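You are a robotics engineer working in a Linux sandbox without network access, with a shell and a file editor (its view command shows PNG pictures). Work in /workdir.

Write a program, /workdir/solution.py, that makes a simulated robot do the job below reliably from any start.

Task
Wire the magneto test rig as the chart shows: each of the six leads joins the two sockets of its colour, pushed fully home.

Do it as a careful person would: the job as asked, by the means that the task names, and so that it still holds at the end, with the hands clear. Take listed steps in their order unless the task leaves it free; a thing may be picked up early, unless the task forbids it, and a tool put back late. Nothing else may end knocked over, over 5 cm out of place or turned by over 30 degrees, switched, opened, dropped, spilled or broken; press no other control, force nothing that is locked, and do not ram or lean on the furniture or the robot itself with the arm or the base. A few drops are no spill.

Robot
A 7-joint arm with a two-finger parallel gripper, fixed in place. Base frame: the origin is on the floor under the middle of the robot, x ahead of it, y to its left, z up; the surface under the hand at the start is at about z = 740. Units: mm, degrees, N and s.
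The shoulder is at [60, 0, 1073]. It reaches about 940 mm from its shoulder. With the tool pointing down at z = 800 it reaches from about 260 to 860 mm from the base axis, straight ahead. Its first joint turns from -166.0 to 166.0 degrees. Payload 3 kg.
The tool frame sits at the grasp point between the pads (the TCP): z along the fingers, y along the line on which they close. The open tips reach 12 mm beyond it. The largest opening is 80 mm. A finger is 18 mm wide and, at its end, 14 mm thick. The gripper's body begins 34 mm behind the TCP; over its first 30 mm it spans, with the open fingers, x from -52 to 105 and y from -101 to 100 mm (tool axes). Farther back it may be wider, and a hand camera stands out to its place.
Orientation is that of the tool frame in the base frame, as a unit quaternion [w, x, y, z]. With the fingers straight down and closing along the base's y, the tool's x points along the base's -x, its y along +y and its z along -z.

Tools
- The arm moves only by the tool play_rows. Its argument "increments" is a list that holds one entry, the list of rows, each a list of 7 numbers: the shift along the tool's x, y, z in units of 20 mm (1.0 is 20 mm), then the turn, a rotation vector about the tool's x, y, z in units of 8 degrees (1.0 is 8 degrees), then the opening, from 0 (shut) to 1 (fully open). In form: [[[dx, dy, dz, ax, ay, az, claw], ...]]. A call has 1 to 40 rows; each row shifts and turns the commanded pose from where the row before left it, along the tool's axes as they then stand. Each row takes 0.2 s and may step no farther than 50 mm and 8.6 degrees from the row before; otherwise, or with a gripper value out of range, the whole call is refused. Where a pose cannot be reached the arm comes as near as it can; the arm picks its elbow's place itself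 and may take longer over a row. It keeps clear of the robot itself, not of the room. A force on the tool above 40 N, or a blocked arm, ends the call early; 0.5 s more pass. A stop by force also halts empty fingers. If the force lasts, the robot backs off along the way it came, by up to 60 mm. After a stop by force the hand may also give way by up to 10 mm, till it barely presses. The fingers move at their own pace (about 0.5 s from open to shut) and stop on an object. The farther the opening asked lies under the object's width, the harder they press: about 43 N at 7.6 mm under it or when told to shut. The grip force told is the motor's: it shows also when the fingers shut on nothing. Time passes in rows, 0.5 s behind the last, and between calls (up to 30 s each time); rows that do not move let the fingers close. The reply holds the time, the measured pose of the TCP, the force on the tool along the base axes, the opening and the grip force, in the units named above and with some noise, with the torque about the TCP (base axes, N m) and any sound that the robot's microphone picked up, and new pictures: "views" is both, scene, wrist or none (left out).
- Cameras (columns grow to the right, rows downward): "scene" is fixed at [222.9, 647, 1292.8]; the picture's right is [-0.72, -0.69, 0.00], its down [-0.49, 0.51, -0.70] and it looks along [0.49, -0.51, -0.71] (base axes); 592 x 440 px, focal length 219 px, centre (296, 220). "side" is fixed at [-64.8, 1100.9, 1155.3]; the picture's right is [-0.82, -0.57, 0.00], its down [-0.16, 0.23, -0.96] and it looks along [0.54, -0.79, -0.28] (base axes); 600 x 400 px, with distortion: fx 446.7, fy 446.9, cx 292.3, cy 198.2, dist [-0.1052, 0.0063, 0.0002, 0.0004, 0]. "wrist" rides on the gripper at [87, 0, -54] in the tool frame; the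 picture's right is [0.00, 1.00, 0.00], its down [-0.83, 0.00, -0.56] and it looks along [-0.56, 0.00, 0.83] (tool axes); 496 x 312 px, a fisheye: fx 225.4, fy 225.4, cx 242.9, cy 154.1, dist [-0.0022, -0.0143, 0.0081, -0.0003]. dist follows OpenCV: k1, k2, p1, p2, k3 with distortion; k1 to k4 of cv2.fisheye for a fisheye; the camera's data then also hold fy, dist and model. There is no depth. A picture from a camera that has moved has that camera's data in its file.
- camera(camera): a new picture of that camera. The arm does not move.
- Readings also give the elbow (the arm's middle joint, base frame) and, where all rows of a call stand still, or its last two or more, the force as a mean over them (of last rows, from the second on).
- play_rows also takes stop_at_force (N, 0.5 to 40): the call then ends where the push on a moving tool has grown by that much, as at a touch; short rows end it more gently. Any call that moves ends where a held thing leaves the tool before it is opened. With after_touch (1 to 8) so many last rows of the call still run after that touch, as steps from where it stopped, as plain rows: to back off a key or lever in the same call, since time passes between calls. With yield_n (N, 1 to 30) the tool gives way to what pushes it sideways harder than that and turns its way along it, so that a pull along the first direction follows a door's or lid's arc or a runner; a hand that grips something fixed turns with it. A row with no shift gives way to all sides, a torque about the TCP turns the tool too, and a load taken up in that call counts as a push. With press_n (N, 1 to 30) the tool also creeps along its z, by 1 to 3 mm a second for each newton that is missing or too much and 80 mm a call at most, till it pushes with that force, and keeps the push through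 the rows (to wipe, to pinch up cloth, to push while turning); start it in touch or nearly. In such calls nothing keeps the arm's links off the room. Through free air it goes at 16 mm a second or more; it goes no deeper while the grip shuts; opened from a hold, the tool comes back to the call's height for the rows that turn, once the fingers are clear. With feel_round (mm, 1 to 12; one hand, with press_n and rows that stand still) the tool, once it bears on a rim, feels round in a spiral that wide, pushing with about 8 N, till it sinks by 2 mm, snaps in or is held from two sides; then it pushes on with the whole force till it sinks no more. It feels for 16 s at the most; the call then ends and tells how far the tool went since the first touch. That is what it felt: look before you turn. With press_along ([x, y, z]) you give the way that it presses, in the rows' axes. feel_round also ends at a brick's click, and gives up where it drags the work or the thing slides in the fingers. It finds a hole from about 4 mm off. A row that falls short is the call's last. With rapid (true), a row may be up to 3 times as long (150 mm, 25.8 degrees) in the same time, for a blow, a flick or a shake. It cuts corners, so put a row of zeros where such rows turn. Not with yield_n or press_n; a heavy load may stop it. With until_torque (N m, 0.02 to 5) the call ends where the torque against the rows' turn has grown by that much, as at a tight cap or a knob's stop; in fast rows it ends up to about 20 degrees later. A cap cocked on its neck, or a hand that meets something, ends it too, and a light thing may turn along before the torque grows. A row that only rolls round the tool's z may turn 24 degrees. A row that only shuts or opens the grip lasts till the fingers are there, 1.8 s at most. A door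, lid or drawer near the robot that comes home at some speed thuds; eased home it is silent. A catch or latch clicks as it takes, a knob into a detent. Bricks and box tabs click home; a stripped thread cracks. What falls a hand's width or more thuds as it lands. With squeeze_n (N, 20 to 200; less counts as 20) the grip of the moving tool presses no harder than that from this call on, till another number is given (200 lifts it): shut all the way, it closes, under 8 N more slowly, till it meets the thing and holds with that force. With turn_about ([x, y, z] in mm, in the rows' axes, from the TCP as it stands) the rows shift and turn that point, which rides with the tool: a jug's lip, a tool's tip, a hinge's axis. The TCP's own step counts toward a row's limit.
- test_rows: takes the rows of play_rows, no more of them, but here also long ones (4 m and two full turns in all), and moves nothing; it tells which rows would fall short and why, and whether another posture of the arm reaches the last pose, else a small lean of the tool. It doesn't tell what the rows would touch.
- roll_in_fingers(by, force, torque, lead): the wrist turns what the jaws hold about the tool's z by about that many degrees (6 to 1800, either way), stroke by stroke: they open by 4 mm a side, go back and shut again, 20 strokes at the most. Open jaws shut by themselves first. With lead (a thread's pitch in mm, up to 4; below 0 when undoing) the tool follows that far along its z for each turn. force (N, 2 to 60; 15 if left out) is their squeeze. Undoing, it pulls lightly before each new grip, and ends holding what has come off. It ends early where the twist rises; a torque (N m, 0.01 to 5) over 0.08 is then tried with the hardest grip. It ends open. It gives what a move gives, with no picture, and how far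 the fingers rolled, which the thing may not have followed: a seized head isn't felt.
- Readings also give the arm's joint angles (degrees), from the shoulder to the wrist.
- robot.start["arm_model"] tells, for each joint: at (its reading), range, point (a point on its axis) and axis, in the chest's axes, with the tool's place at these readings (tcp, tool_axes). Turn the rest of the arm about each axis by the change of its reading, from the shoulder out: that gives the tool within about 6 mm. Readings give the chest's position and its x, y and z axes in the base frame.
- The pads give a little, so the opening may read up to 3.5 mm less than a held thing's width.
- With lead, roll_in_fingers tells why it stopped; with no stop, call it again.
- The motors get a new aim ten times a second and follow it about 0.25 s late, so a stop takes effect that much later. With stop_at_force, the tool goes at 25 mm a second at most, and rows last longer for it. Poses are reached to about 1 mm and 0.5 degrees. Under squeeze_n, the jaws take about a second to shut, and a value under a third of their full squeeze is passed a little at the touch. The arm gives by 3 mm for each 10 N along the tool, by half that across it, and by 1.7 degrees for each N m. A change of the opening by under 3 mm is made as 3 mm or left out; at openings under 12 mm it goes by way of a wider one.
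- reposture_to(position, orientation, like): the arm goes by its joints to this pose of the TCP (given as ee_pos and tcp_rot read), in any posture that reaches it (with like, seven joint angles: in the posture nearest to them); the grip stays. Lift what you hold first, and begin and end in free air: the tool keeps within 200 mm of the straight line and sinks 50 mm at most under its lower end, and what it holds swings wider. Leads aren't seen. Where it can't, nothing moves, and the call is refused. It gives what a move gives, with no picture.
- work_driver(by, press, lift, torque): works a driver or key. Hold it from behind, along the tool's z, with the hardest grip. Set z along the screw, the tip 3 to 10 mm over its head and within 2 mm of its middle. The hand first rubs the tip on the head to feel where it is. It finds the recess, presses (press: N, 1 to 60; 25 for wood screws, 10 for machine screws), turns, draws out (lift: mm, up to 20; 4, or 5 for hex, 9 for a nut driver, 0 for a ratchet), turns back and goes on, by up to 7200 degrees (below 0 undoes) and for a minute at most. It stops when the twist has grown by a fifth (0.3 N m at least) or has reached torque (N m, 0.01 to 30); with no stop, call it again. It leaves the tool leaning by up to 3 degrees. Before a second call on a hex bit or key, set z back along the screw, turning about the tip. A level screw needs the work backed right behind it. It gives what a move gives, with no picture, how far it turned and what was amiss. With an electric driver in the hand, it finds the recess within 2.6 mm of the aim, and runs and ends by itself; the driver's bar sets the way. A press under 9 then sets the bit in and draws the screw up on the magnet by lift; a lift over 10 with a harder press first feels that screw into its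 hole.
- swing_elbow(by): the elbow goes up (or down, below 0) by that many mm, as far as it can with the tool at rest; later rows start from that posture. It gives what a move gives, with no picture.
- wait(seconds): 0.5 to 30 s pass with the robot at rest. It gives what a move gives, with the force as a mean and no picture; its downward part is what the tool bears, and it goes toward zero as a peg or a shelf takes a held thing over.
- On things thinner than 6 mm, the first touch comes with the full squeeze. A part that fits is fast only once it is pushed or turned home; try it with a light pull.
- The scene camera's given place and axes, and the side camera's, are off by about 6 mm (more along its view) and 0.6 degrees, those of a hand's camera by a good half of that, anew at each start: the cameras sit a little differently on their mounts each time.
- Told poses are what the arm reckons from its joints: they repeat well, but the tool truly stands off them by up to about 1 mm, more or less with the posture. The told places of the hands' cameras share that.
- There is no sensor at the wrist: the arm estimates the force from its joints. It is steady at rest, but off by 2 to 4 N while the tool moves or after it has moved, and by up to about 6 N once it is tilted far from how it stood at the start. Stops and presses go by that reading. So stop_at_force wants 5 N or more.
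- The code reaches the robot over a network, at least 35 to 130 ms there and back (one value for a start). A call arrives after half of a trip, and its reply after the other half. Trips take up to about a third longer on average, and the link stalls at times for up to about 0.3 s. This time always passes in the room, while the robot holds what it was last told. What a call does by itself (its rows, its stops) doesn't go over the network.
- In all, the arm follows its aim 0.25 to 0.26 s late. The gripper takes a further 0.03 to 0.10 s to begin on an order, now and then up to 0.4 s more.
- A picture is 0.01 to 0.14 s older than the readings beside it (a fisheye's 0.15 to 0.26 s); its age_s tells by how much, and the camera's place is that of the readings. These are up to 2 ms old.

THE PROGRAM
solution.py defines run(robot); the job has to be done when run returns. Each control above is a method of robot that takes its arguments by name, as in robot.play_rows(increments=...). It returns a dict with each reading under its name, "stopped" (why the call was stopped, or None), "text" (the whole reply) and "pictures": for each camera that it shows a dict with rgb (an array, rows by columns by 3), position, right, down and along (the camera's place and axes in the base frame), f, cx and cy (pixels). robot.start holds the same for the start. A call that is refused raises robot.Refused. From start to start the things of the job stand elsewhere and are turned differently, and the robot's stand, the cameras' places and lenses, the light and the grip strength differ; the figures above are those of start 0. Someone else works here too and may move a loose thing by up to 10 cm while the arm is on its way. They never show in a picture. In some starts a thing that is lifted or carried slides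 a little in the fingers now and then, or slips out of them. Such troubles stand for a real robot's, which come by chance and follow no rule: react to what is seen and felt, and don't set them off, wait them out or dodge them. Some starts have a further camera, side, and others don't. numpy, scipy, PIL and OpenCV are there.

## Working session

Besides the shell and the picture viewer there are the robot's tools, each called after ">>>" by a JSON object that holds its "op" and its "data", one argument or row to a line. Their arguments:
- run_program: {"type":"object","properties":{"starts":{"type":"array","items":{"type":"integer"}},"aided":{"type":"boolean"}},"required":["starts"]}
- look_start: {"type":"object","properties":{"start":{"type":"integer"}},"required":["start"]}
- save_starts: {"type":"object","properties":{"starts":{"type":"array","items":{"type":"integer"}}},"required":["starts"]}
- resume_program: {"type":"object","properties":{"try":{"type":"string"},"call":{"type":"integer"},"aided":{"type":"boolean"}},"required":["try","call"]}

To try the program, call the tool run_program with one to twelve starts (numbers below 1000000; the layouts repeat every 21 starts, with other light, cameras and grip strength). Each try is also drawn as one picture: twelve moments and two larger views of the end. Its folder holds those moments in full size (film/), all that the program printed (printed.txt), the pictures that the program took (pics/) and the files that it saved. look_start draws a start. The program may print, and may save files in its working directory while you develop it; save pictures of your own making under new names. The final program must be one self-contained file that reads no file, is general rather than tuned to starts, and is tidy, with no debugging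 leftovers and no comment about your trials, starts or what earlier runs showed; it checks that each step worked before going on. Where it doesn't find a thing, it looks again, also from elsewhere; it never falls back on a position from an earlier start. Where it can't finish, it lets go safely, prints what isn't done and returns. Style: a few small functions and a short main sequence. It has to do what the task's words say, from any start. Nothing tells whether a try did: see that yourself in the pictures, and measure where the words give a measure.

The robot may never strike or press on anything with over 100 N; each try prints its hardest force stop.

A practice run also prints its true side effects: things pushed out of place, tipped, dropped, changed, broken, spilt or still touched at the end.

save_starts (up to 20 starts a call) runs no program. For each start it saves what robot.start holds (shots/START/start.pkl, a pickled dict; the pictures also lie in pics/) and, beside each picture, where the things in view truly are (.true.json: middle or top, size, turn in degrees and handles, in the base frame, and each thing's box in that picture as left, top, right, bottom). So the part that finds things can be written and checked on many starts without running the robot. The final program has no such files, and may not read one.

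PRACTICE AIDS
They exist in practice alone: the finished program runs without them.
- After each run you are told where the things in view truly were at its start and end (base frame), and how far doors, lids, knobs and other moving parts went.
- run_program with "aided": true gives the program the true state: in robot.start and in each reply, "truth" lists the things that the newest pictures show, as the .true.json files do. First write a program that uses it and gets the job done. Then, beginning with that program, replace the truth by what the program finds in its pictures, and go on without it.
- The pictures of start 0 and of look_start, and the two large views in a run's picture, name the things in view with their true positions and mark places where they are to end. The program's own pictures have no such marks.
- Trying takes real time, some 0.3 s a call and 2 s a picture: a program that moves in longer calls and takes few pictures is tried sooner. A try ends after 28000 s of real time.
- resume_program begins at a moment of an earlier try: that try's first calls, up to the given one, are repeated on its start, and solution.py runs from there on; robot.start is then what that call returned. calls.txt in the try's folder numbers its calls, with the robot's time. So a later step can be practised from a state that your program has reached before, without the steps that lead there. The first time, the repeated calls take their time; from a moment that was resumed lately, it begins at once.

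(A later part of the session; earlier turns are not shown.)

```bash
cd /workdir && cat src/a_core.py src/b_rig.py
```

```text
"""Wires the magneto test rig: each lead goes into the two sockets of its colour.

The wrist camera finds the sockets and, before every step, the leads. A step takes a plug to a
socket, lays it down in the open, or rakes its cord out from the rig.

Once the rig is found, all places are in its frame: the origin lies on the table under the middle
of the row of sockets, x points into the boxes, y to the left and z up. A pose of the hand is
(x, y, z, yaw, pitch, roll): yaw is where the side without the camera faces, pitch leans the
fingers that way and roll leans them to the left of it. Units are mm, degrees and N.
"""
import functools
import itertools
from collections import Counter
from dataclasses import dataclass

import cv2
import numpy as np
from scipy import ndimage
from scipy.optimize import least_squares
from scipy.spatial.transform import Rotation

HUES = {'red': 2, 'orange': 23, 'yellow': 47, 'green': 136, 'blue': 221}
COLOURS = [*HUES, 'white']

TABLE_Z, SHOULDER_X = 740, 60
SOCKET_Z, SOCKET_RADIUS = 45, 12
PIN, BODY, PLUG_Z = 16, 26, 5.5
SOCKET_VIEWS = [(-110, 300, 130, 25, 15, 20), (-100, 250, 90, 0, 22, 0), (-110, 150, 150, 30, -12, 0),
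                (-110, 60, 110, -20, 15, 25), (-100, -40, 100, 25, 10, -25), (-110, -150, 150, -30, -12, 0),
                (-100, -270, 90, 0, 22, 0), (-110, -300, 130, -25, 15, -20)]


class Trouble(Exception):
    """A step did not work as it should."""


# ---------------------------------------------------------------- geometry and the arm

def heading(yaw):
    return np.array([np.cos(np.radians(yaw)), np.sin(np.radians(yaw))])


def bearing(vector):
    return np.degrees(np.arctan2(vector[1], vector[0]))


def wrapped(angle):
    return (angle + 180) % 360 - 180


def tool_axes(pose):
    yaw, pitch, roll = pose[3:]
    return Rotation.from_euler('ZXY', [yaw, roll, -pitch], degrees=True).as_matrix() * [-1, 1, -1]


def raised(pose, z):
    return np.array([*pose[:2], z, *pose[3:]])


def rows_through(start, poses, opening, step, turn):
    """Rows of play_rows that lead from the pose start through the poses."""
    rows, here = [], np.array(start, float)
    for goal in np.array(poses, float):
        gap = goal - here
        count = int(max(np.linalg.norm(gap[:3]) / step, np.abs(gap[3:]).sum() / turn)) + 1
        for pose in np.linspace(here, goal, count + 1)[1:]:
            axes = tool_axes(here)
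            twist = Rotation.from_matrix(axes.T @ tool_axes(pose)).as_rotvec(degrees=True)
            rows.append([*((pose - here)[:3] @ axes / 20).tolist(), *(twist / 8).tolist(), opening])
            here = pose
    return rows


class View:
    """A picture of the wrist camera, with the camera's place and axes."""

    def __init__(self, picture, place, axes):
        self.picture, self.place, self.axes = picture, place, axes
        self.rgb = picture['rgb'].astype(np.float32)
        self.focal = np.array([picture['f'], picture['fy']])
        self.centre = np.array([picture['cx'], picture['cy']])

    def remounted(self, mount):
        """The same picture from a camera shifted by mount[:3] and turned by mount[3:]."""
        turn = Rotation.from_rotvec(mount[3:], degrees=True).as_matrix()
        return View(self.picture, self.place + mount[:3] @ self.axes, turn.T @ self.axes)

    def in_hand(self, pose):
        """The same picture in the axes of a tool at the pose."""
        return View(self.picture, (self.place - pose[:3]) @ tool_axes(pose), self.axes @ tool_axes(pose))

    def pixels(self, points):
        local = (points - self.place) @ self.axes.T
        off_axis = np.hypot(local[..., :1], local[..., 1:2]) + 1e-9
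        angle = np.arctan2(off_axis, local[..., 2:])
        bent = angle * np.polyval([*self.picture['dist'][::-1], 1], angle ** 2)
        return local[..., :2] * bent / off_axis * self.focal + self.centre

    def ray(self, pixel):
        flat = cv2.fisheye.undistortPoints(((pixel - self.centre) / self.focal).reshape(1, 1, 2),
                                           np.eye(3), np.array(self.picture['dist'], float))
        ray = np.append(flat, 1) @ self.axes
        return ray / np.linalg.norm(ray)

    def colours(self, points):
        """What the picture shows at a grid of points."""
        pixels = self.pixels(points).astype(np.float32)
        return cv2.remap(self.rgb, pixels[..., 0], pixels[..., 1], cv2.INTER_CUBIC).clip(1, 255)


class Arm:
    """The robot, worked in a level frame of choice."""

    def __init__(self, robot):
        self.robot, self.reading = robot, robot.start
        self.origin, self.axes = np.array([0., 0, TABLE_Z]), np.eye(3)
        self.mount = np.zeros(6)
        self.opening, self.yaw, self.snapped = 1.0, 0.0, False

    def shift_frame(self, origin, yaw):
        self.origin = self.origin + self.axes @ origin
        self.axes = self.axes @ Rotation.from_euler('z', yaw, degrees=True).as_matrix()
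        self.yaw -= yaw

    def local(self, point):
        return (np.array(point, float) - self.origin) @ self.axes

    @property
    def pose(self):
        """The measured pose. Its yaw counts whole turns of the wrist."""
        axes = Rotation.from_quat(np.roll(self.reading['tcp_rot'], -1)).as_matrix()
        yaw, roll, pitch = Rotation.from_matrix(self.axes.T @ axes * [-1, 1, -1]).as_euler('ZXY', degrees=True)
        return np.array([*self.local(self.reading['ee_pos']), self.yaw + wrapped(yaw - self.yaw), -pitch, roll])

    @property
    def gap(self):
        return self.reading['finger_gap']

    def play(self, rows, **options):
        """Plays rows, and tells whether they ran to their end."""
        for first in range(0, len(rows), 20):
            self.reading = self.robot.play_rows(increments=[rows[first:first + 20]], **options)
            self.yaw = self.pose[3]
            self.snapped |= 'snap' in str(self.reading.get('heard'))
            if self.reading['stopped']:
                return False
        return True

    def rest(self, count=2):
        return [[0, 0, 0, 0, 0, 0, self.opening]] * count

    def move(self, *poses, step=35, **options):
        """Goes through the poses, and tells whether nothing stopped the hand."""
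        return self.play(rows_through(self.pose, poses, self.opening, step, 8) + self.rest(), **options)

    def go(self, *poses, within=3, **options):
        """Goes through the poses, and trims what is left of the error at the last."""
        for way in (poses, poses[-1:], poses[-1:]):
            if not self.move(*way, **options):
                raise Trouble('the hand was stopped on its way')
            error = np.abs(self.pose - poses[-1]).max()
            if not within < error < 12:
                break
        if error > 6:
            raise Trouble('the hand fell short of its goal')

    def ease(self, *poses, within=3):
        """Goes slowly through the poses, and no farther than the hand meets with a pull or a push."""
        self.go(*poses, within=within, step=15, stop_at_force=15)

    def unwind(self, pose):
        """Goes to a pose by the joints, into the posture that has the elbow up."""
        position, axes = self.origin + self.axes @ pose[:3], self.axes @ tool_axes(pose)
        azimuth = bearing(position - (SHOULDER_X, 0, 0))
        like = np.array([azimuth, 0, 0, 120, 0, 50, azimuth - pose[3] - bearing(self.axes[:, 0])])
        orientation = np.roll(Rotation.from_matrix(axes).as_quat(), 1)
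        try:
            self.reading = self.robot.reposture_to(position=position.tolist(), orientation=orientation.tolist(),
                                                   like=like.tolist())
            self.yaw = pose[3]
        except self.robot.Refused:
            self.reading = self.robot.swing_elbow(by=200)

    @property
    def stretched(self):
        """Whether the elbow is straight or past it, where no rows can draw the hand back."""
        return self.reading['joint angles'][3] < 30

    @property
    def twisted(self):
        return abs(self.reading['joint angles'][2]) > 40 or abs(self.reading['joint angles'][4]) > 50

    @property
    def shoulder(self):
        return self.local([SHOULDER_X, 0, 0])[:2]

    def can_go(self, *poses):
        rows = rows_through(self.pose, poses, self.opening, 150, 40)
        try:
            return 'every row is in reach' in self.robot.test_rows(increments=[rows])['text']
        except self.robot.Refused:
            return False

    def look(self):
        picture = self.robot.camera(camera='wrist')['pictures']['wrist']
        axes = np.array([picture['right'], picture['down'], picture['along']]) @ self.axes
        return View(picture, self.local(picture['position']), axes).remounted(self.mount)


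def withdraw(arm, afresh=False):
    """Takes the empty hand up and away from the rig, into an easy posture."""
    pose = raised(arm.pose, 220)
    spoke = pose[:2] - arm.shoulder
    pose[:2] = arm.shoulder + spoke * np.clip(np.linalg.norm(spoke), 350, 640) / np.linalg.norm(spoke)
    arm.opening = 1.0
    if arm.stretched:
        arm.move(raised(arm.pose, 220), step=15)
    else:
        arm.move(raised(arm.pose, max(arm.pose[2], 120)), pose)
    if afresh or arm.stretched or arm.twisted:
        arm.unwind(np.array([-140, np.clip(pose[1], -100, 150), 240, 0, 0, 0]))


def look_from(arm, poses):
    """A view from the first of the poses that is within reach, or None if the hand does not get there."""
    if arm.stretched:
        withdraw(arm)
    pose = next((pose for pose in poses if arm.can_go(pose)), None)
    if pose is None:
        return None
    if not arm.move(pose):
        raise Trouble('the hand was stopped on its way')
    return arm.look() if np.abs(arm.pose - pose).max() < 10 else None


# ---------------------------------------------------------------- the rig

@dataclass(eq=False)
class Socket:
    """A socket. Its seat is how far its plug was seen to stand out when it had just been pushed home."""
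    colour: str
    place: np.ndarray
    filled: bool = False
    home: bool = False
    seat: float = BODY


def colour_name(rgb):
    hue, saturation, _ = cv2.cvtColor(np.float32([[rgb]]) / 255, cv2.COLOR_RGB2HSV)[0, 0]
    return 'white' if saturation < .33 else min(HUES, key=lambda name: abs(wrapped(hue - HUES[name])))


def round_spots(view):
    """Colour and place of the spots on a dark ground that have a socket's size if at its height."""
    value = cv2.GaussianBlur(view.rgb.max(-1), (0, 0), .7) + 5
    ground = cv2.morphologyEx(cv2.blur(value, (3, 3)), cv2.MORPH_OPEN, np.ones((21, 21)))
    spots = []
    bright = (value > 1.7 * ground) & (2 * value > ground + ndimage.maximum_filter(value, 7))
    _, labels, stats, centres = cv2.connectedComponentsWithStats(bright.astype(np.uint8))
    for label in np.flatnonzero((stats[:, 4] > 15) & (stats[:, 4] > .45 * stats[:, 2:4].max(1) ** 2 * .8)):
        ray = view.ray(centres[label])
        distance = (SOCKET_Z - view.place[2]) / min(ray[2], -.01)
        if .5 < np.sqrt(stats[label, 4] / np.pi) * distance / view.focal[0] / SOCKET_RADIUS < 1.15:
            colour = colour_name(np.median(view.rgb[labels == label], 0))
            spots.append((colour, (view.place + distance * ray)[:2]))
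    return spots


def socket_row(view):
    """The longest straight row of coloured spots: the spots, and the yaw that faces them."""
    spots = round_spots(view)
    places = np.array([place for _, place in spots])
    best, best_score = ([], 0), 0
    for a, b in itertools.combinations(places, 2):
        yaw = bearing(a - b) + 90
        if (a - view.place[:2]) @ heading(yaw) < 0:
            yaw += 180
        off = np.abs((places - a) @ heading(yaw))
        row = [spot for spot, far in zip(spots, off) if far < 8]
        score = len({name for name, _ in row}) + sum(name != 'white' for name, _ in row) - off[off < 8].mean() / 8
        if score > best_score:
            best, best_score = (row, wrapped(yaw)), score
    return best


def face_rig(arm):
    """Looks round for the row of sockets and sets the arm's frame roughly on it."""
    for height, yaw in itertools.product((300, 230), (25, -20, 65, -60, 105)):
        view = look_from(arm, [[*(350 * heading(yaw) + (SHOULDER_X, 0)), height, yaw, 5, 0]])
        row, facing = socket_row(view) if view else ([], 0)
        if len(row) >= 8 and len({name for name, _ in row}) >= 5:
            middle = np.mean([place for name, place in row], 0)
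            arm.shift_frame([*middle, 0], facing)
            return
    raise Trouble('the rig was not found')


def on_face(y, z):
    y, z = np.broadcast_arrays(y, z)
    return np.stack([np.zeros(y.shape), y, z], -1)


def rim_centre(view, y, z):
    """The centre of the bright disc near (y, z) on the rig's face, or None if it has no clean rim."""
    angles = np.linspace(0, 2 * np.pi, 48, endpoint=False)
    spokes = np.stack([np.cos(angles), np.sin(angles), np.ones(48)], 1)
    radii = np.arange(-4, 4, .2) + SOCKET_RADIUS
    for _ in range(2):
        value = view.colours(on_face(y + spokes[:, :1] * radii, z + spokes[:, 1:2] * radii)).max(-1)
        inner, outer = value[:, :5].mean(1, keepdims=True), value[:, -5:].mean(1, keepdims=True)
        if (inner < 1.3 * outer).any():
            return None
        rim = radii[0] + .2 * ((value - outer) / (inner - outer)).clip(0, 1).sum(1)
        fit = np.linalg.lstsq(spokes, rim, rcond=None)[0]
        y, z = y + fit[0], z + fit[1]
    return on_face(y, z) if (rim - spokes @ fit).std() < .5 else None


def seen_sockets(view):
    """Colour and centre of the sockets that a view shows well."""
    y, z = np.meshgrid(np.arange(-260, 260.) + view.place[1], np.arange(-30, 31.) + SOCKET_Z)
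    face = view.colours(on_face(y, z))
    radius = np.hypot(*np.mgrid[-17:18, -17:18])
    disc, ring = (radius > 4) & (radius < 11), (radius > 13) & (radius < 17)
    score = cv2.filter2D(np.log(face.max(-1)), -1, disc / disc.sum() - ring / ring.sum())
    found = []
    for row, column in np.argwhere((score == ndimage.maximum_filter(score, 35)) & (score > .4)):
        centre = rim_centre(view, y[row, column], z[row, column])
        if centre is not None and abs(centre[2] - SOCKET_Z) < 13:
            inside = np.abs(np.hypot(y - centre[1], z - centre[2]) - 7.5) < 2
            found.append((colour_name(np.median(face[inside], 0)), centre))
    return found


def two_groups(sightings):
    """The sightings that belong to the two places along the row at which most of them gather."""
    groups = []
    for _ in range(2):
        y = np.array([centre[1] for centre, _ in sightings])
        apart = np.abs(y - y[:, None])
        if not len(y) or (apart < 20).sum(1).max() < 2:
            return None
        apart = apart[(apart < 20).sum(1).argmax()]
        groups.append([sighting for sighting, far in zip(sightings, apart) if far < 30])
        sightings = [sighting for sighting, far in zip(sightings, apart) if far > 45]
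    return groups


def adjust(views):
    """Fits the error of the camera's mount and the sockets' places, two to a colour, to the views."""
    seen = [(name, centre, view) for view in views for name, centre in seen_sockets(view)]
    pairs = [two_groups([sighting[1:] for sighting in seen if sighting[0] == colour]) for colour in COLOURS]
    if None in pairs:
        return None
    groups = sum(pairs, [])

    def misfit(values):
        places = values[6:].reshape(-1, 3)
        moved = {view: view.remounted(values[:6]) for view in views}
        line = np.polyfit(places[:, 1], places[:, ::2], 1)
        return np.concatenate([moved[view].pixels(place) - view.pixels(centre)
                               for place, group in zip(places, groups) for centre, view in group]
                              + [.3 * (places[:, ::2] - places[:, 1:2] * line[0] - line[1]).ravel(),
                                 values[:6] * [.03, .03, .03, .3, .3, .3]])

    first = np.concatenate([np.zeros(6)] + [group[0][0] for group in groups])
    fit = least_squares(misfit, first, loss='soft_l1', f_scale=.3)
    return (fit.x[:6], fit.x[6:].reshape(-1, 3)) if np.percentile(np.abs(fit.fun), 90) < 1 else None


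def measure_sockets(arm):
    """Measures the sockets from many sides, and sets the arm's frame and the camera's mount by them."""
    views = []
    for shift in (0, 90, -90):
        for x, y, *rest in SOCKET_VIEWS:
            views.append(look_from(arm, ([x, (y + shift) * share, *rest] for share in (1, .8, .6, .4))))
        result = adjust([view for view in views if view])
        if result:
            arm.mount, places = result
            middle = places.mean(0) - (0, 0, SOCKET_Z)
            yaw = bearing(places[places[:, 1].argmax()] - places[places[:, 1].argmin()]) - 90
            arm.shift_frame(middle, yaw)
            places = Rotation.from_euler('z', -yaw, degrees=True).apply(places - middle)
            return [Socket(colour, place) for colour, place in zip(np.repeat(COLOURS, 2).tolist(), places)]
    raise Trouble('two sockets of each colour were not found')
```

```bash
cd /workdir && cat src/c_see.py
```

```text
# ---------------------------------------------------------------- seeing the leads

BENCH = (-303, -2, -545, 515)
CORD_STEP = 6
CHROMA = {'red': .85, 'orange': 1.15, 'yellow': 1.1, 'green': .5, 'blue': .75}


@dataclass(eq=False)
class Plug:
    colour: str
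    place: np.ndarray
    yaw: float
    score: float
    cord: np.ndarray = None


def hand_hides(view, points):
    """Which of the points lie outside the picture or behind the open hand."""
    u, v = np.moveaxis(view.pixels(points) - view.centre, -1, 0)
    fingers = (v > 52) & (np.abs(u) > 70) & (np.abs(u) < 108 + .8 * (v - 52))
    return fingers | (v > 105) | (v < -150) | (np.hypot(u, v) > 235)


def body_kernel(yaw):
    """Gives 1 on the body of a plug that lies along yaw, and less on anything thinner or wider."""
    cells = np.moveaxis(np.mgrid[-22:23, -22:23], 0, -1)
    along, across = np.abs(cells @ heading(yaw)), np.abs(cells @ heading(yaw + 90))
    body = (13.5 - along).clip(0, 1) * (6.5 - across).clip(0, 1)
    rim = ((18.5 - along).clip(0, 1) * (11.5 - across).clip(0, 1) * (across > 4)
           * (1 - (14.5 - along).clip(0, 1) * (8 - across).clip(0, 1)))
    return body / body.sum() - .5 * rim / rim.sum()


BODY_KERNELS = {yaw: body_kernel(yaw) for yaw in range(0, 180, 4)}


def colour_amounts(ratio):
    """How much of each colour there is in a picture that has been divided by the colour of the table."""
    hue, chroma = cv2.cvtColor(ratio, cv2.COLOR_RGB2HSV)[..., 0], np.ptp(ratio, axis=-1)
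    off = np.abs([wrapped(hue - value) for value in HUES.values()])
    amounts = {name: ((chroma - .1) / (CHROMA[name] - .1)).clip(0, 1) * (off[i] <= off.min(0).clip(0, 30))
               for i, name in enumerate(HUES)}
    return {**amounts, 'white': ((ratio.min(-1) - 1.08) / .45).clip(0, 1) * (chroma < .35)}


class Survey:
    """A part of the bench seen from above, a millimetre to a cell, with how much of each colour lies there."""

    def __init__(self, views, limits=BENCH):
        self.corner = np.array(limits[::2])
        x, y = np.mgrid[limits[0]:limits[1], limits[2]:limits[3]]
        points = np.stack([x, y, np.full(x.shape, PLUG_Z)], -1)
        rgb, best = np.zeros(points.shape, np.float32), np.full(x.shape, np.inf)
        for view in views:
            cost = np.linalg.norm(points - view.place, axis=-1) ** 2 / view.place[2] + 1e4 * hand_hides(view, points)
            rgb[cost < best] = view.colours(points)[cost < best]
            best = np.minimum(best, cost)
        rgb[best > 1e4] = np.median(rgb[best < 1e4], 0)
        table = cv2.resize(ndimage.median_filter(rgb[::4, ::4], size=(15, 15, 1)), x.shape[::-1])
        self.amount = colour_amounts(rgb / table)

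    def at(self, colour, places):
        return ndimage.map_coordinates(self.amount[colour], np.moveaxis(places - self.corner, -1, 0), order=1)

    def others_at(self, colour, places):
        return np.max([self.at(name, places) for name in COLOURS if name != colour], 0)

    def far_edge(self, plug, yaw):
        """The middle of the edge at which a plug's body ends towards yaw."""
        along, across = np.meshgrid(np.arange(0, 24, .25), [-4.5, -3.5, 3.5, 4.5])
        profile = self.at(plug.colour, plug.place + along[..., None] * heading(yaw)
                          + across[..., None] * heading(yaw + 90)).mean(0)
        return plug.place + along[0, np.argmax(profile < .5 * profile[:24].mean())] * heading(yaw)

    def tail(self, colour, place, yaw):
        """How well a cord is seen to leave a plug at place towards yaw."""
        return sum(weight * max(self.at(colour, place + 13 * heading(yaw) + reach * heading(yaw + fan * reach).T))
                   for fan in [np.linspace(-1.5, 1.5, 15)] for reach, weight in ((4, 2), (12, 1), (20, 1), (28, 1)))

    def plugs(self, colour):
        """The plugs of a colour, the clearest first."""
        amount = np.pad(self.amount[colour], 40)
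        thick = cv2.GaussianBlur(amount, (0, 0), 4)
        found = []
        for row, column in np.argwhere((thick == cv2.dilate(thick, np.ones((15, 15)))) & (thick > .45)):
            patch = amount[row - 34:row + 35, column - 34:column + 35]
            scores = np.array([cv2.matchTemplate(patch, np.float32(kernel), cv2.TM_CCORR)
                               for kernel in BODY_KERNELS.values()])
            turn, *cell = np.unravel_index(scores.argmax(), scores.shape)
            place, yaw = self.corner + (row - 52., column - 52.) + cell, list(BODY_KERNELS)[turn]
            yaw = min(yaw, yaw - 180, key=lambda way: self.tail(colour, place, way))
            found.append(Plug(colour, place, yaw, scores.max()))
        found.sort(key=lambda plug: -plug.score)
        return [plug for i, plug in enumerate(found) if plug.score > .6
                and all(np.linalg.norm(plug.place - better.place) > 14 for better in found[:i])]

    def cord(self, plug):
        """The course of the cord from a plug to the lead's middle, as points CORD_STEP apart."""
        paths, yaws, scores = plug.place[None, None], np.array([plug.yaw + 180.]), np.zeros(1)
        for count in range(170 // CORD_STEP):
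            turns = np.linspace(-20, 20, 11) * (.3 if count < 3 else 1)
            parents = np.repeat(np.arange(len(paths)), len(turns))
            yaws = (yaws[:, None] + turns).ravel()
            ends = paths[parents, -1] + CORD_STEP * heading(yaws).T
            scores = (scores[:, None] - (turns / 45) ** 2).ravel()
            scores += np.maximum(self.at(plug.colour, ends), .3 * self.others_at(plug.colour, ends))
            order = np.argsort(-scores)
            distinct = np.unique(np.column_stack([ends / 2, yaws / 8])[order].round(), axis=0, return_index=True)[1]
            kept = order[np.sort(distinct)[:250]]
            paths, yaws, scores = np.hstack([paths[parents[kept]], ends[kept, None]]), yaws[kept], scores[kept]
        return paths[0]

    def cord_end(self, colour, root):
        """Stands in for a plug that is out of sight: the cord's end that lies farthest from root, if any."""
        labels, _ = ndimage.label(self.amount[colour] > .4)
        cells = np.argwhere((labels > 0) & (np.bincount(labels.ravel())[labels] > 100)) + self.corner
        if not len(cells):
            return []
        end = cells[np.linalg.norm(cells - root[:2], axis=1).argmax()]
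        return [Plug(colour, end, bearing(end - cells[np.linalg.norm(cells - end, axis=1) < 25].mean(0)), 0)]


def plug_end(view, socket):
    """How far the plug in a socket stands out to the end of its body, or None if the socket is empty."""
    out = np.arange(10, 46, .25)
    x, y = np.meshgrid(socket[0] - out, socket[1] + np.array([-4.5, 4.5, -15, 15]))
    value = view.colours(np.stack([x, y, np.full(x.shape, socket[2] - 5.5)], -1)).max(-1)
    near = (out > 17) & (out < 23)
    level, ground = np.median(value[:2, near]), np.median(value[2:, near])
    if level < 1.35 * ground:
        return None
    ended = (value[:2] < (level + ground) / 2).any(0) & (out > 22)
    return out[ended.argmax()] if ended.any() else out[-1]


def body_corners(tip, pitch):
    """The corners, in tool axes, of the body of a held plug that is level when the hand has that pitch."""
    box = [(-PIN - BODY, 0, -5.3), (-PIN, 0, 5.8), (-PIN - BODY, 0, 5.5), (-PIN, 0, -5.5)]
    return tip + box @ tool_axes([0, 0, 0, 0, pitch, 0])


def body_rows(views, tip, pitch):
    """The rows of the picture at which a held plug's body begins and ends, or None if they do not show."""
    rear, front = body_corners(tip, pitch)[:2]
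    marks = [rear + (3, 0, 7), rear, front, front - (0, 0, 9)]
    line = np.vstack([np.linspace(*pair, 60, endpoint=False) for pair in zip(marks, marks[1:])])
    points = line[:, None] + np.outer(np.arange(-8, 8.1, .25), (0, 1, 0))
    shades = np.log(np.min([view.colours(points) for view in views], 0) + 10)
    shades -= np.median(shades[60:120, [0, -1]], (0, 1))
    contrast = np.median(shades[75:105, 24:41], (0, 1))
    width = (shades @ contrast > .45 * contrast @ contrast).sum(1) / 4
    starts = [run.start for run, in ndimage.find_objects(ndimage.label(width > 9)[0]) if 0 < run.start < run.stop - 8]
    if np.linalg.norm(contrast) < .25 or not starts:
        return None
    length = ndimage.binary_closing(width > 5, np.ones(21))[starts[0]:].argmin()
    return views[0].pixels(line[[starts[0], starts[0] + length]])[:, 1] if length > 20 else None


def held_plug(views, tip, pitch):
    """The tip of a plug that may have turned or slid in the fingers, and the pitch that now levels it.

    The outline makes the plug look a little high. A slight tilt is left for the socket to right.
    """
    rows, middle = body_rows(views, tip, pitch), body_corners(tip, pitch).mean(0)
    if rows is None:
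        return tip, pitch

    def moved(tilt, rise):
        return middle + (PIN + BODY / 2, 0, rise) @ tool_axes([0, 0, 0, 0, pitch - tilt, 0]), pitch - tilt

    def misfit(values):
        seen = views[0].pixels(body_corners(*moved(*values)))[:, 1]
        return [seen.min() - rows[0], seen.max() - rows[1], values[0] / 10]

    tilt, rise = least_squares(misfit, [0, 0]).x
    return moved(tilt, rise - 2)[0], pitch - tilt + np.clip(tilt, -1, 3)


def strays(view, colour):
    """Where the picture shows leads of other colours just behind the fingertips."""
    u, v = view.centre.astype(int)
    ratio = view.rgb[v - 5:v + 60, u - 50:u + 50].clip(1)
    ratio = ratio / np.median(ratio, (0, 1))
    amounts = colour_amounts(ratio)
    return np.max([amounts[name] for name in COLOURS if name != colour], 0) > .35
```

```bash
cd /workdir && cat src/d_act.py
```

```text
# ---------------------------------------------------------------- handling the leads

SAFE_Z, LOOK_Z, HANG_Z = 165, 95, 375
AJAR, OVERTRAVEL, SEATING_FORCE = .3, 17, 26


@dataclass(eq=False)
class Grip:
    """A way to take a plug, by its body or by its cord offset behind it. Its pin then points to facing."""
    plug: Plug
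    pose: np.ndarray
    facing: float
    offset: float
    clearance: float
    cluttered: bool
    cost: float


def corners(*parts):
    return np.array([point for part in parts for point in itertools.product(*part)], float)


# Points on the fingers, when a little open or less, and on the hand, its camera and the wrist, in tool axes.
FINGERS = corners(((-9, 9), np.linspace(-28, 28, 5), (12, -9)), ((-10, 10), np.linspace(-40, 40, 5), (-22,)))
HAND = np.vstack([FINGERS, corners(
    ((-20, 20), np.linspace(-101, 101, 19), (-34,)), ((-32, 32), np.linspace(-101, 101, 9), (-65, -110)),
    ((-52,), (-17, 0, 17), (-47, -82)), ((78, 99, 111), (-15, 0, 15), (-52, -85)),
    ((-45, 0, 45), (-45, 0, 45), (-130, -170)))])


def hand_clear(pose, plugged):
    """Whether the hand keeps off the rig, the plugs in the given sockets and what lies beside the bench."""
    x, y, z = (pose[:3] + HAND @ tool_axes(pose).T).T
    hit = (np.abs(y) < 395) & ((x > -3) & (z < 81.5) | (x > 36) & (z < 156)) | (y < BENCH[2] - 15) & (z < 50)
    for socket in plugged:
        hit |= (x > -45) & (np.abs(y - socket[1]) < 13) & (z < 55)
    return not hit.any()


def low_pose(place, clearance, yaw, pitch, roll=0):
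    """The pose over a place with the fingertips that far above the table."""
    pose = np.array([*place, 0, yaw, pitch, roll], float)
    return raised(pose, clearance - (FINGERS @ tool_axes(pose)[2]).min())


def grip_pose(place, clearance, yaw, pitch, roll):
    """The pose that takes a plug lying at a place just behind the middle of its body."""
    pose = low_pose(place, clearance, yaw, pitch, roll)
    along = tool_axes(pose)[:, 2]
    pose[:2] += along[:2] * (pose[2] - PLUG_Z) / along[2] - 3 * heading(yaw)
    return pose


def tip_in_hand(pose, place):
    """The tip, in tool axes, of a plug that was taken at a pose while it lay at a place."""
    along = (place - pose[:2]) @ heading(pose[3]) + BODY / 2 + PIN
    return np.array([*along * heading(pose[3]), PLUG_Z - pose[2]]) @ tool_axes(pose) * (1, 0, 1)


def tip_pose(tip, place, pitch, roll):
    """The pose that holds a plug's tip at a place, facing the rig."""
    pose = np.array([*place, 0, pitch, roll])
    pose[:3] -= tool_axes(pose) @ tip
    return pose


def tip_place(arm, tip):
    return arm.pose[:3] + tool_axes(arm.pose) @ tip


def way_over(arm, pose):
    """The poses that lead up, across and to a safe height over a pose."""
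    return [raised(arm.pose, max(arm.pose[2], SAFE_Z)), raised(pose, max(pose[2], SAFE_Z))]


def set_opening(arm, opening):
    arm.opening = opening
    arm.play(arm.rest(3))


def holds(arm):
    return arm.opening == 0 and arm.gap > 1


def release(arm):
    set_opening(arm, AJAR)
    arm.move(raised(arm.pose, max(arm.pose[2], 110)))


def lower(arm, pose):
    """Goes down to a pose near the table, and tells whether nothing was in the way."""
    arm.ease(raised(pose, pose[2] + 16), within=1.5)
    arm.move(pose, step=3, stop_at_force=9)
    return arm.pose[2] < pose[2] + 3


def survey_bench(arm, shift):
    views = []
    withdraw(arm)
    for y in np.linspace(400, -400, 6) * (1 if arm.pose[1] > 0 else -1) + shift:
        poses = ([x, y * share, 210, 0, -20, roll * np.sign(y)] for x, share, roll in
                 ((-137, 1, 0), (-137, 1, 15), (-137, .85, 20), (-160, .7, 25), (-160, .55, 25)))
        views.append(look_from(arm, poses))
    if not any(views):
        raise Trouble('the bench could not be looked over')
    withdraw(arm)
    return Survey([view for view in views if view])


def survey_round(view, place):
    x, y = place.astype(int)
    return Survey([view], (max(x - 60, BENCH[0]), min(x + 60, BENCH[1]), y - 60, y + 60))


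def aim_at_plug(arm, grip):
    """Looks closely at a plug. Returns the pose that takes it and the place of its body."""
    view, plug = arm.look(), grip.plug
    survey = survey_round(view, plug.place)
    for seen in survey.plugs(plug.colour):
        turn = wrapped(2 * (seen.yaw - plug.yaw)) / 2
        if np.linalg.norm(seen.place - plug.place) < 15 and abs(turn) < 25:
            yaw = arm.yaw + wrapped(2 * (seen.yaw - arm.yaw)) / 2
            edge = survey.far_edge(seen, yaw)
            edge += (view.place[:2] - edge) @ heading(yaw) * heading(yaw) * 6 / view.place[2]
            place = edge - BODY / 2 * heading(yaw)
            turned, planned = (grip_pose(place, grip.clearance, grip.pose[3] + extra, *grip.pose[4:])
                               for extra in (np.clip(turn, -5, 5), 0))
            return turned if hand_clear(turned, []) else planned, place
    raise Trouble(f'the {plug.colour} plug is no longer where it was')


def aim_at_cord(arm, grip):
    """Looks closely at a cord. Returns the pose that takes it and the place where it does."""
    along, across = np.meshgrid(np.arange(-8, 9, 2), np.arange(-22, 23))
    places = grip.pose[:2] + along[..., None] * heading(grip.pose[3]) + across[..., None] * heading(grip.pose[3] + 90)
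    amount = survey_round(arm.look(), grip.pose[:2]).at(grip.plug.colour, places).mean(1)
    if amount.max() < .25:
        raise Trouble(f'the {grip.plug.colour} cord is no longer where it was')
    place = places[(amount * (60 - np.abs(across[:, 0]))).argmax()].mean(0)
    return np.array([*place, *grip.pose[2:]]), place


def lift_clear(arm, grip):
    """Lifts the held lead a little, and tells whether no other lead comes up with it."""
    pose, masks = arm.pose, []
    for shift, z in ((0, 60), (20, 100)):
        if not arm.move(raised(pose, z) - (shift, 0, 0, 0, 0, 0), step=10, stop_at_force=10):
            return False
        masks.append(strays(arm.look(), grip.plug.colour))
    return grip.offset > 0 or ndimage.binary_erosion(masks[0] & masks[1], iterations=2).sum() <= 25


def pick(arm, grip):
    """Takes hold of a lead. For a plug's body, returns the place of the plug's tip in tool axes."""
    aim, least, most = (aim_at_cord, 1, 5) if grip.offset else (aim_at_plug, 9.5, 12.5)
    arm.go(*way_over(arm, grip.pose), raised(grip.pose, LOOK_Z))
    pose, place = aim(arm, grip)
    arm.opening = AJAR
    if not lower(arm, pose):
        raise Trouble(f'something lies beside the {grip.plug.colour} lead')
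    set_opening(arm, 0.0)
    on_edge = not grip.offset and not grip.cluttered and 14.5 < arm.gap < 17
    if not (least < arm.gap < most or on_edge):
        release(arm)
        raise Trouble(f'the {grip.plug.colour} lead was not gripped well')
    pose = arm.pose
    if (grip.cluttered or on_edge) and not lift_clear(arm, grip):
        set_down(arm, pose)
        raise Trouble(f'another lead came up with the {grip.plug.colour} one')
    return tip_in_hand(pose, place)


def set_down(arm, pose):
    """Puts what the hand holds on the table and lets go."""
    lower(arm, raised(pose, pose[2] + 1.5))
    release(arm)


def press(arm, force, **options):
    arm.play(arm.rest(3), press_n=force, press_along=tool_axes(arm.pose)[0].tolist(), **options)


def push(arm, aim, tip, pitch, roll, force):
    """Pushes the held plug on towards a place on the rig's face till it meets a force, and keeps it pressed."""
    way = (tip_pose(tip, place, pitch, roll) for place in (tip_place(arm, tip), aim + (PIN + OVERTRAVEL, 0, 0)))
    arm.move(*way, step=2.5, stop_at_force=force)
    press(arm, 15)


def depth(arm, socket, tip):
    return tip_place(arm, tip)[0] - socket.place[0]


def feel_for_hole(arm, socket, tip, pitch, roll):
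    """Feels round a socket with the held plug, and then below and above it, till the tip sinks in."""
    for rise in (0, -7, 5):
        arm.move(arm.pose - (depth(arm, socket, tip) + 14, 0, 0, 0, 0, 0), step=4)
        arm.go(*(tip_pose(tip, socket.place + (x, 0, rise), pitch, roll) for x in (-14, -4)), step=4)
        press(arm, 20, feel_round=9)
        if depth(arm, socket, tip) > 3:
            return


def stand_off(socket, z):
    """A pose before a socket from which the held plug is seen against the rig."""
    return np.array([-95, socket.place[1], z, 0, 10, 0])


def sight_plug(arm, socket, tip, pitch, roll, plugged):
    """Looks how the plug lies in the fingers. Returns its tip and the pitch at which to push it in.

    Its rear shows against the rig's dark face from one height, and its front from another.
    """
    views = []
    for z in (95, 52):
        arm.ease(stand_off(socket, z))
        views.append(arm.look().in_hand(arm.pose))
    tip, level = held_plug(views, tip, pitch)
    if arm.gap > 9 and level < max(pitch + 2, 23):
        for pitch in level + np.array([0, 2, -2, 4]):
            home = tip_pose(tip, socket.place + (PIN, 0, 0), pitch, roll)
            if hand_clear(home, plugged) and arm.can_go(home + (5, 0, 0, 0, 0, 0)):
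                return tip, pitch
    raise Trouble(f'the {socket.colour} plug has slipped in the fingers')


def push_home(arm, socket, tip, pitch, roll):
    """Pushes the held plug into a socket, nodding it if it binds, and lets go. Tells whether it snapped home.

    A plug that will not go in is drawn back.
    """
    arm.go(tip_pose(tip, socket.place - (7, 0, 0), pitch, roll), within=.8)
    arm.snapped = False
    push(arm, socket.place, tip, pitch, roll, 30)
    if not arm.snapped and depth(arm, socket, tip) < 10:
        tip = tip - depth(arm, socket, tip) * tool_axes(arm.pose)[0]
        feel_for_hole(arm, socket, tip, pitch, roll)
    for nod in (5, -5, 10):
        if not arm.snapped and 3 < depth(arm, socket, tip) < PIN - 1:
            push(arm, np.array([socket.place[0], *tip_place(arm, tip)[1:]]), tip, max(pitch - nod, 0), roll, 38)
    if not arm.snapped and not (abs(depth(arm, socket, tip) - PIN) < 5 and arm.gap > 9):
        arm.move(arm.pose - (40, 0, 0, 0, 0, 0), step=5)
        raise Trouble(f'the {socket.colour} plug did not go in')
    socket.filled = True
    press(arm, SEATING_FORCE)
    release(arm)
    return arm.snapped


def look_at_socket(arm, socket):
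    """A view from behind of the plug in a socket."""
    y = socket.place[1]
    side = np.sign(y - arm.shoulder[1])
    arm.opening = 1.0
    view = look_from(arm, ([-55, y - side * back, 130, 0, 10, side * roll]
                           for back, roll in ((0, 0), (25, 10), (50, 20), (80, 25))))
    if not view:
        raise Trouble(f'the {socket.colour} socket could not be looked at')
    return view


def rake(arm, start, end):
    """Draws a cord away from the rig with the shut fingers."""
    arm.opening = 0.0
    arm.go(*way_over(arm, start))
    if not lower(arm, start):
        raise Trouble('something lies behind the cord')
    arm.ease(raised(end, end[2] + arm.pose[2] - start[2] + bool(arm.reading['stopped'])))
    arm.ease(arm.pose + (10, 0, 12, 0, 0, 0), raised(end, 80))


def let_go(arm):
    """Puts down what the hand holds, away from the rig, and lifts the hand."""
    if holds(arm):
        pose = arm.pose
        pose[0], pose[4] = np.clip(pose[0], -220, -150), min(pose[4], 10)
        arm.move(raised(pose, max(pose[2], 70)), step=15, stop_at_force=15)
        arm.move(low_pose(arm.pose[:2], 3, *pose[3:]), step=5, stop_at_force=9)
    release(arm)
```

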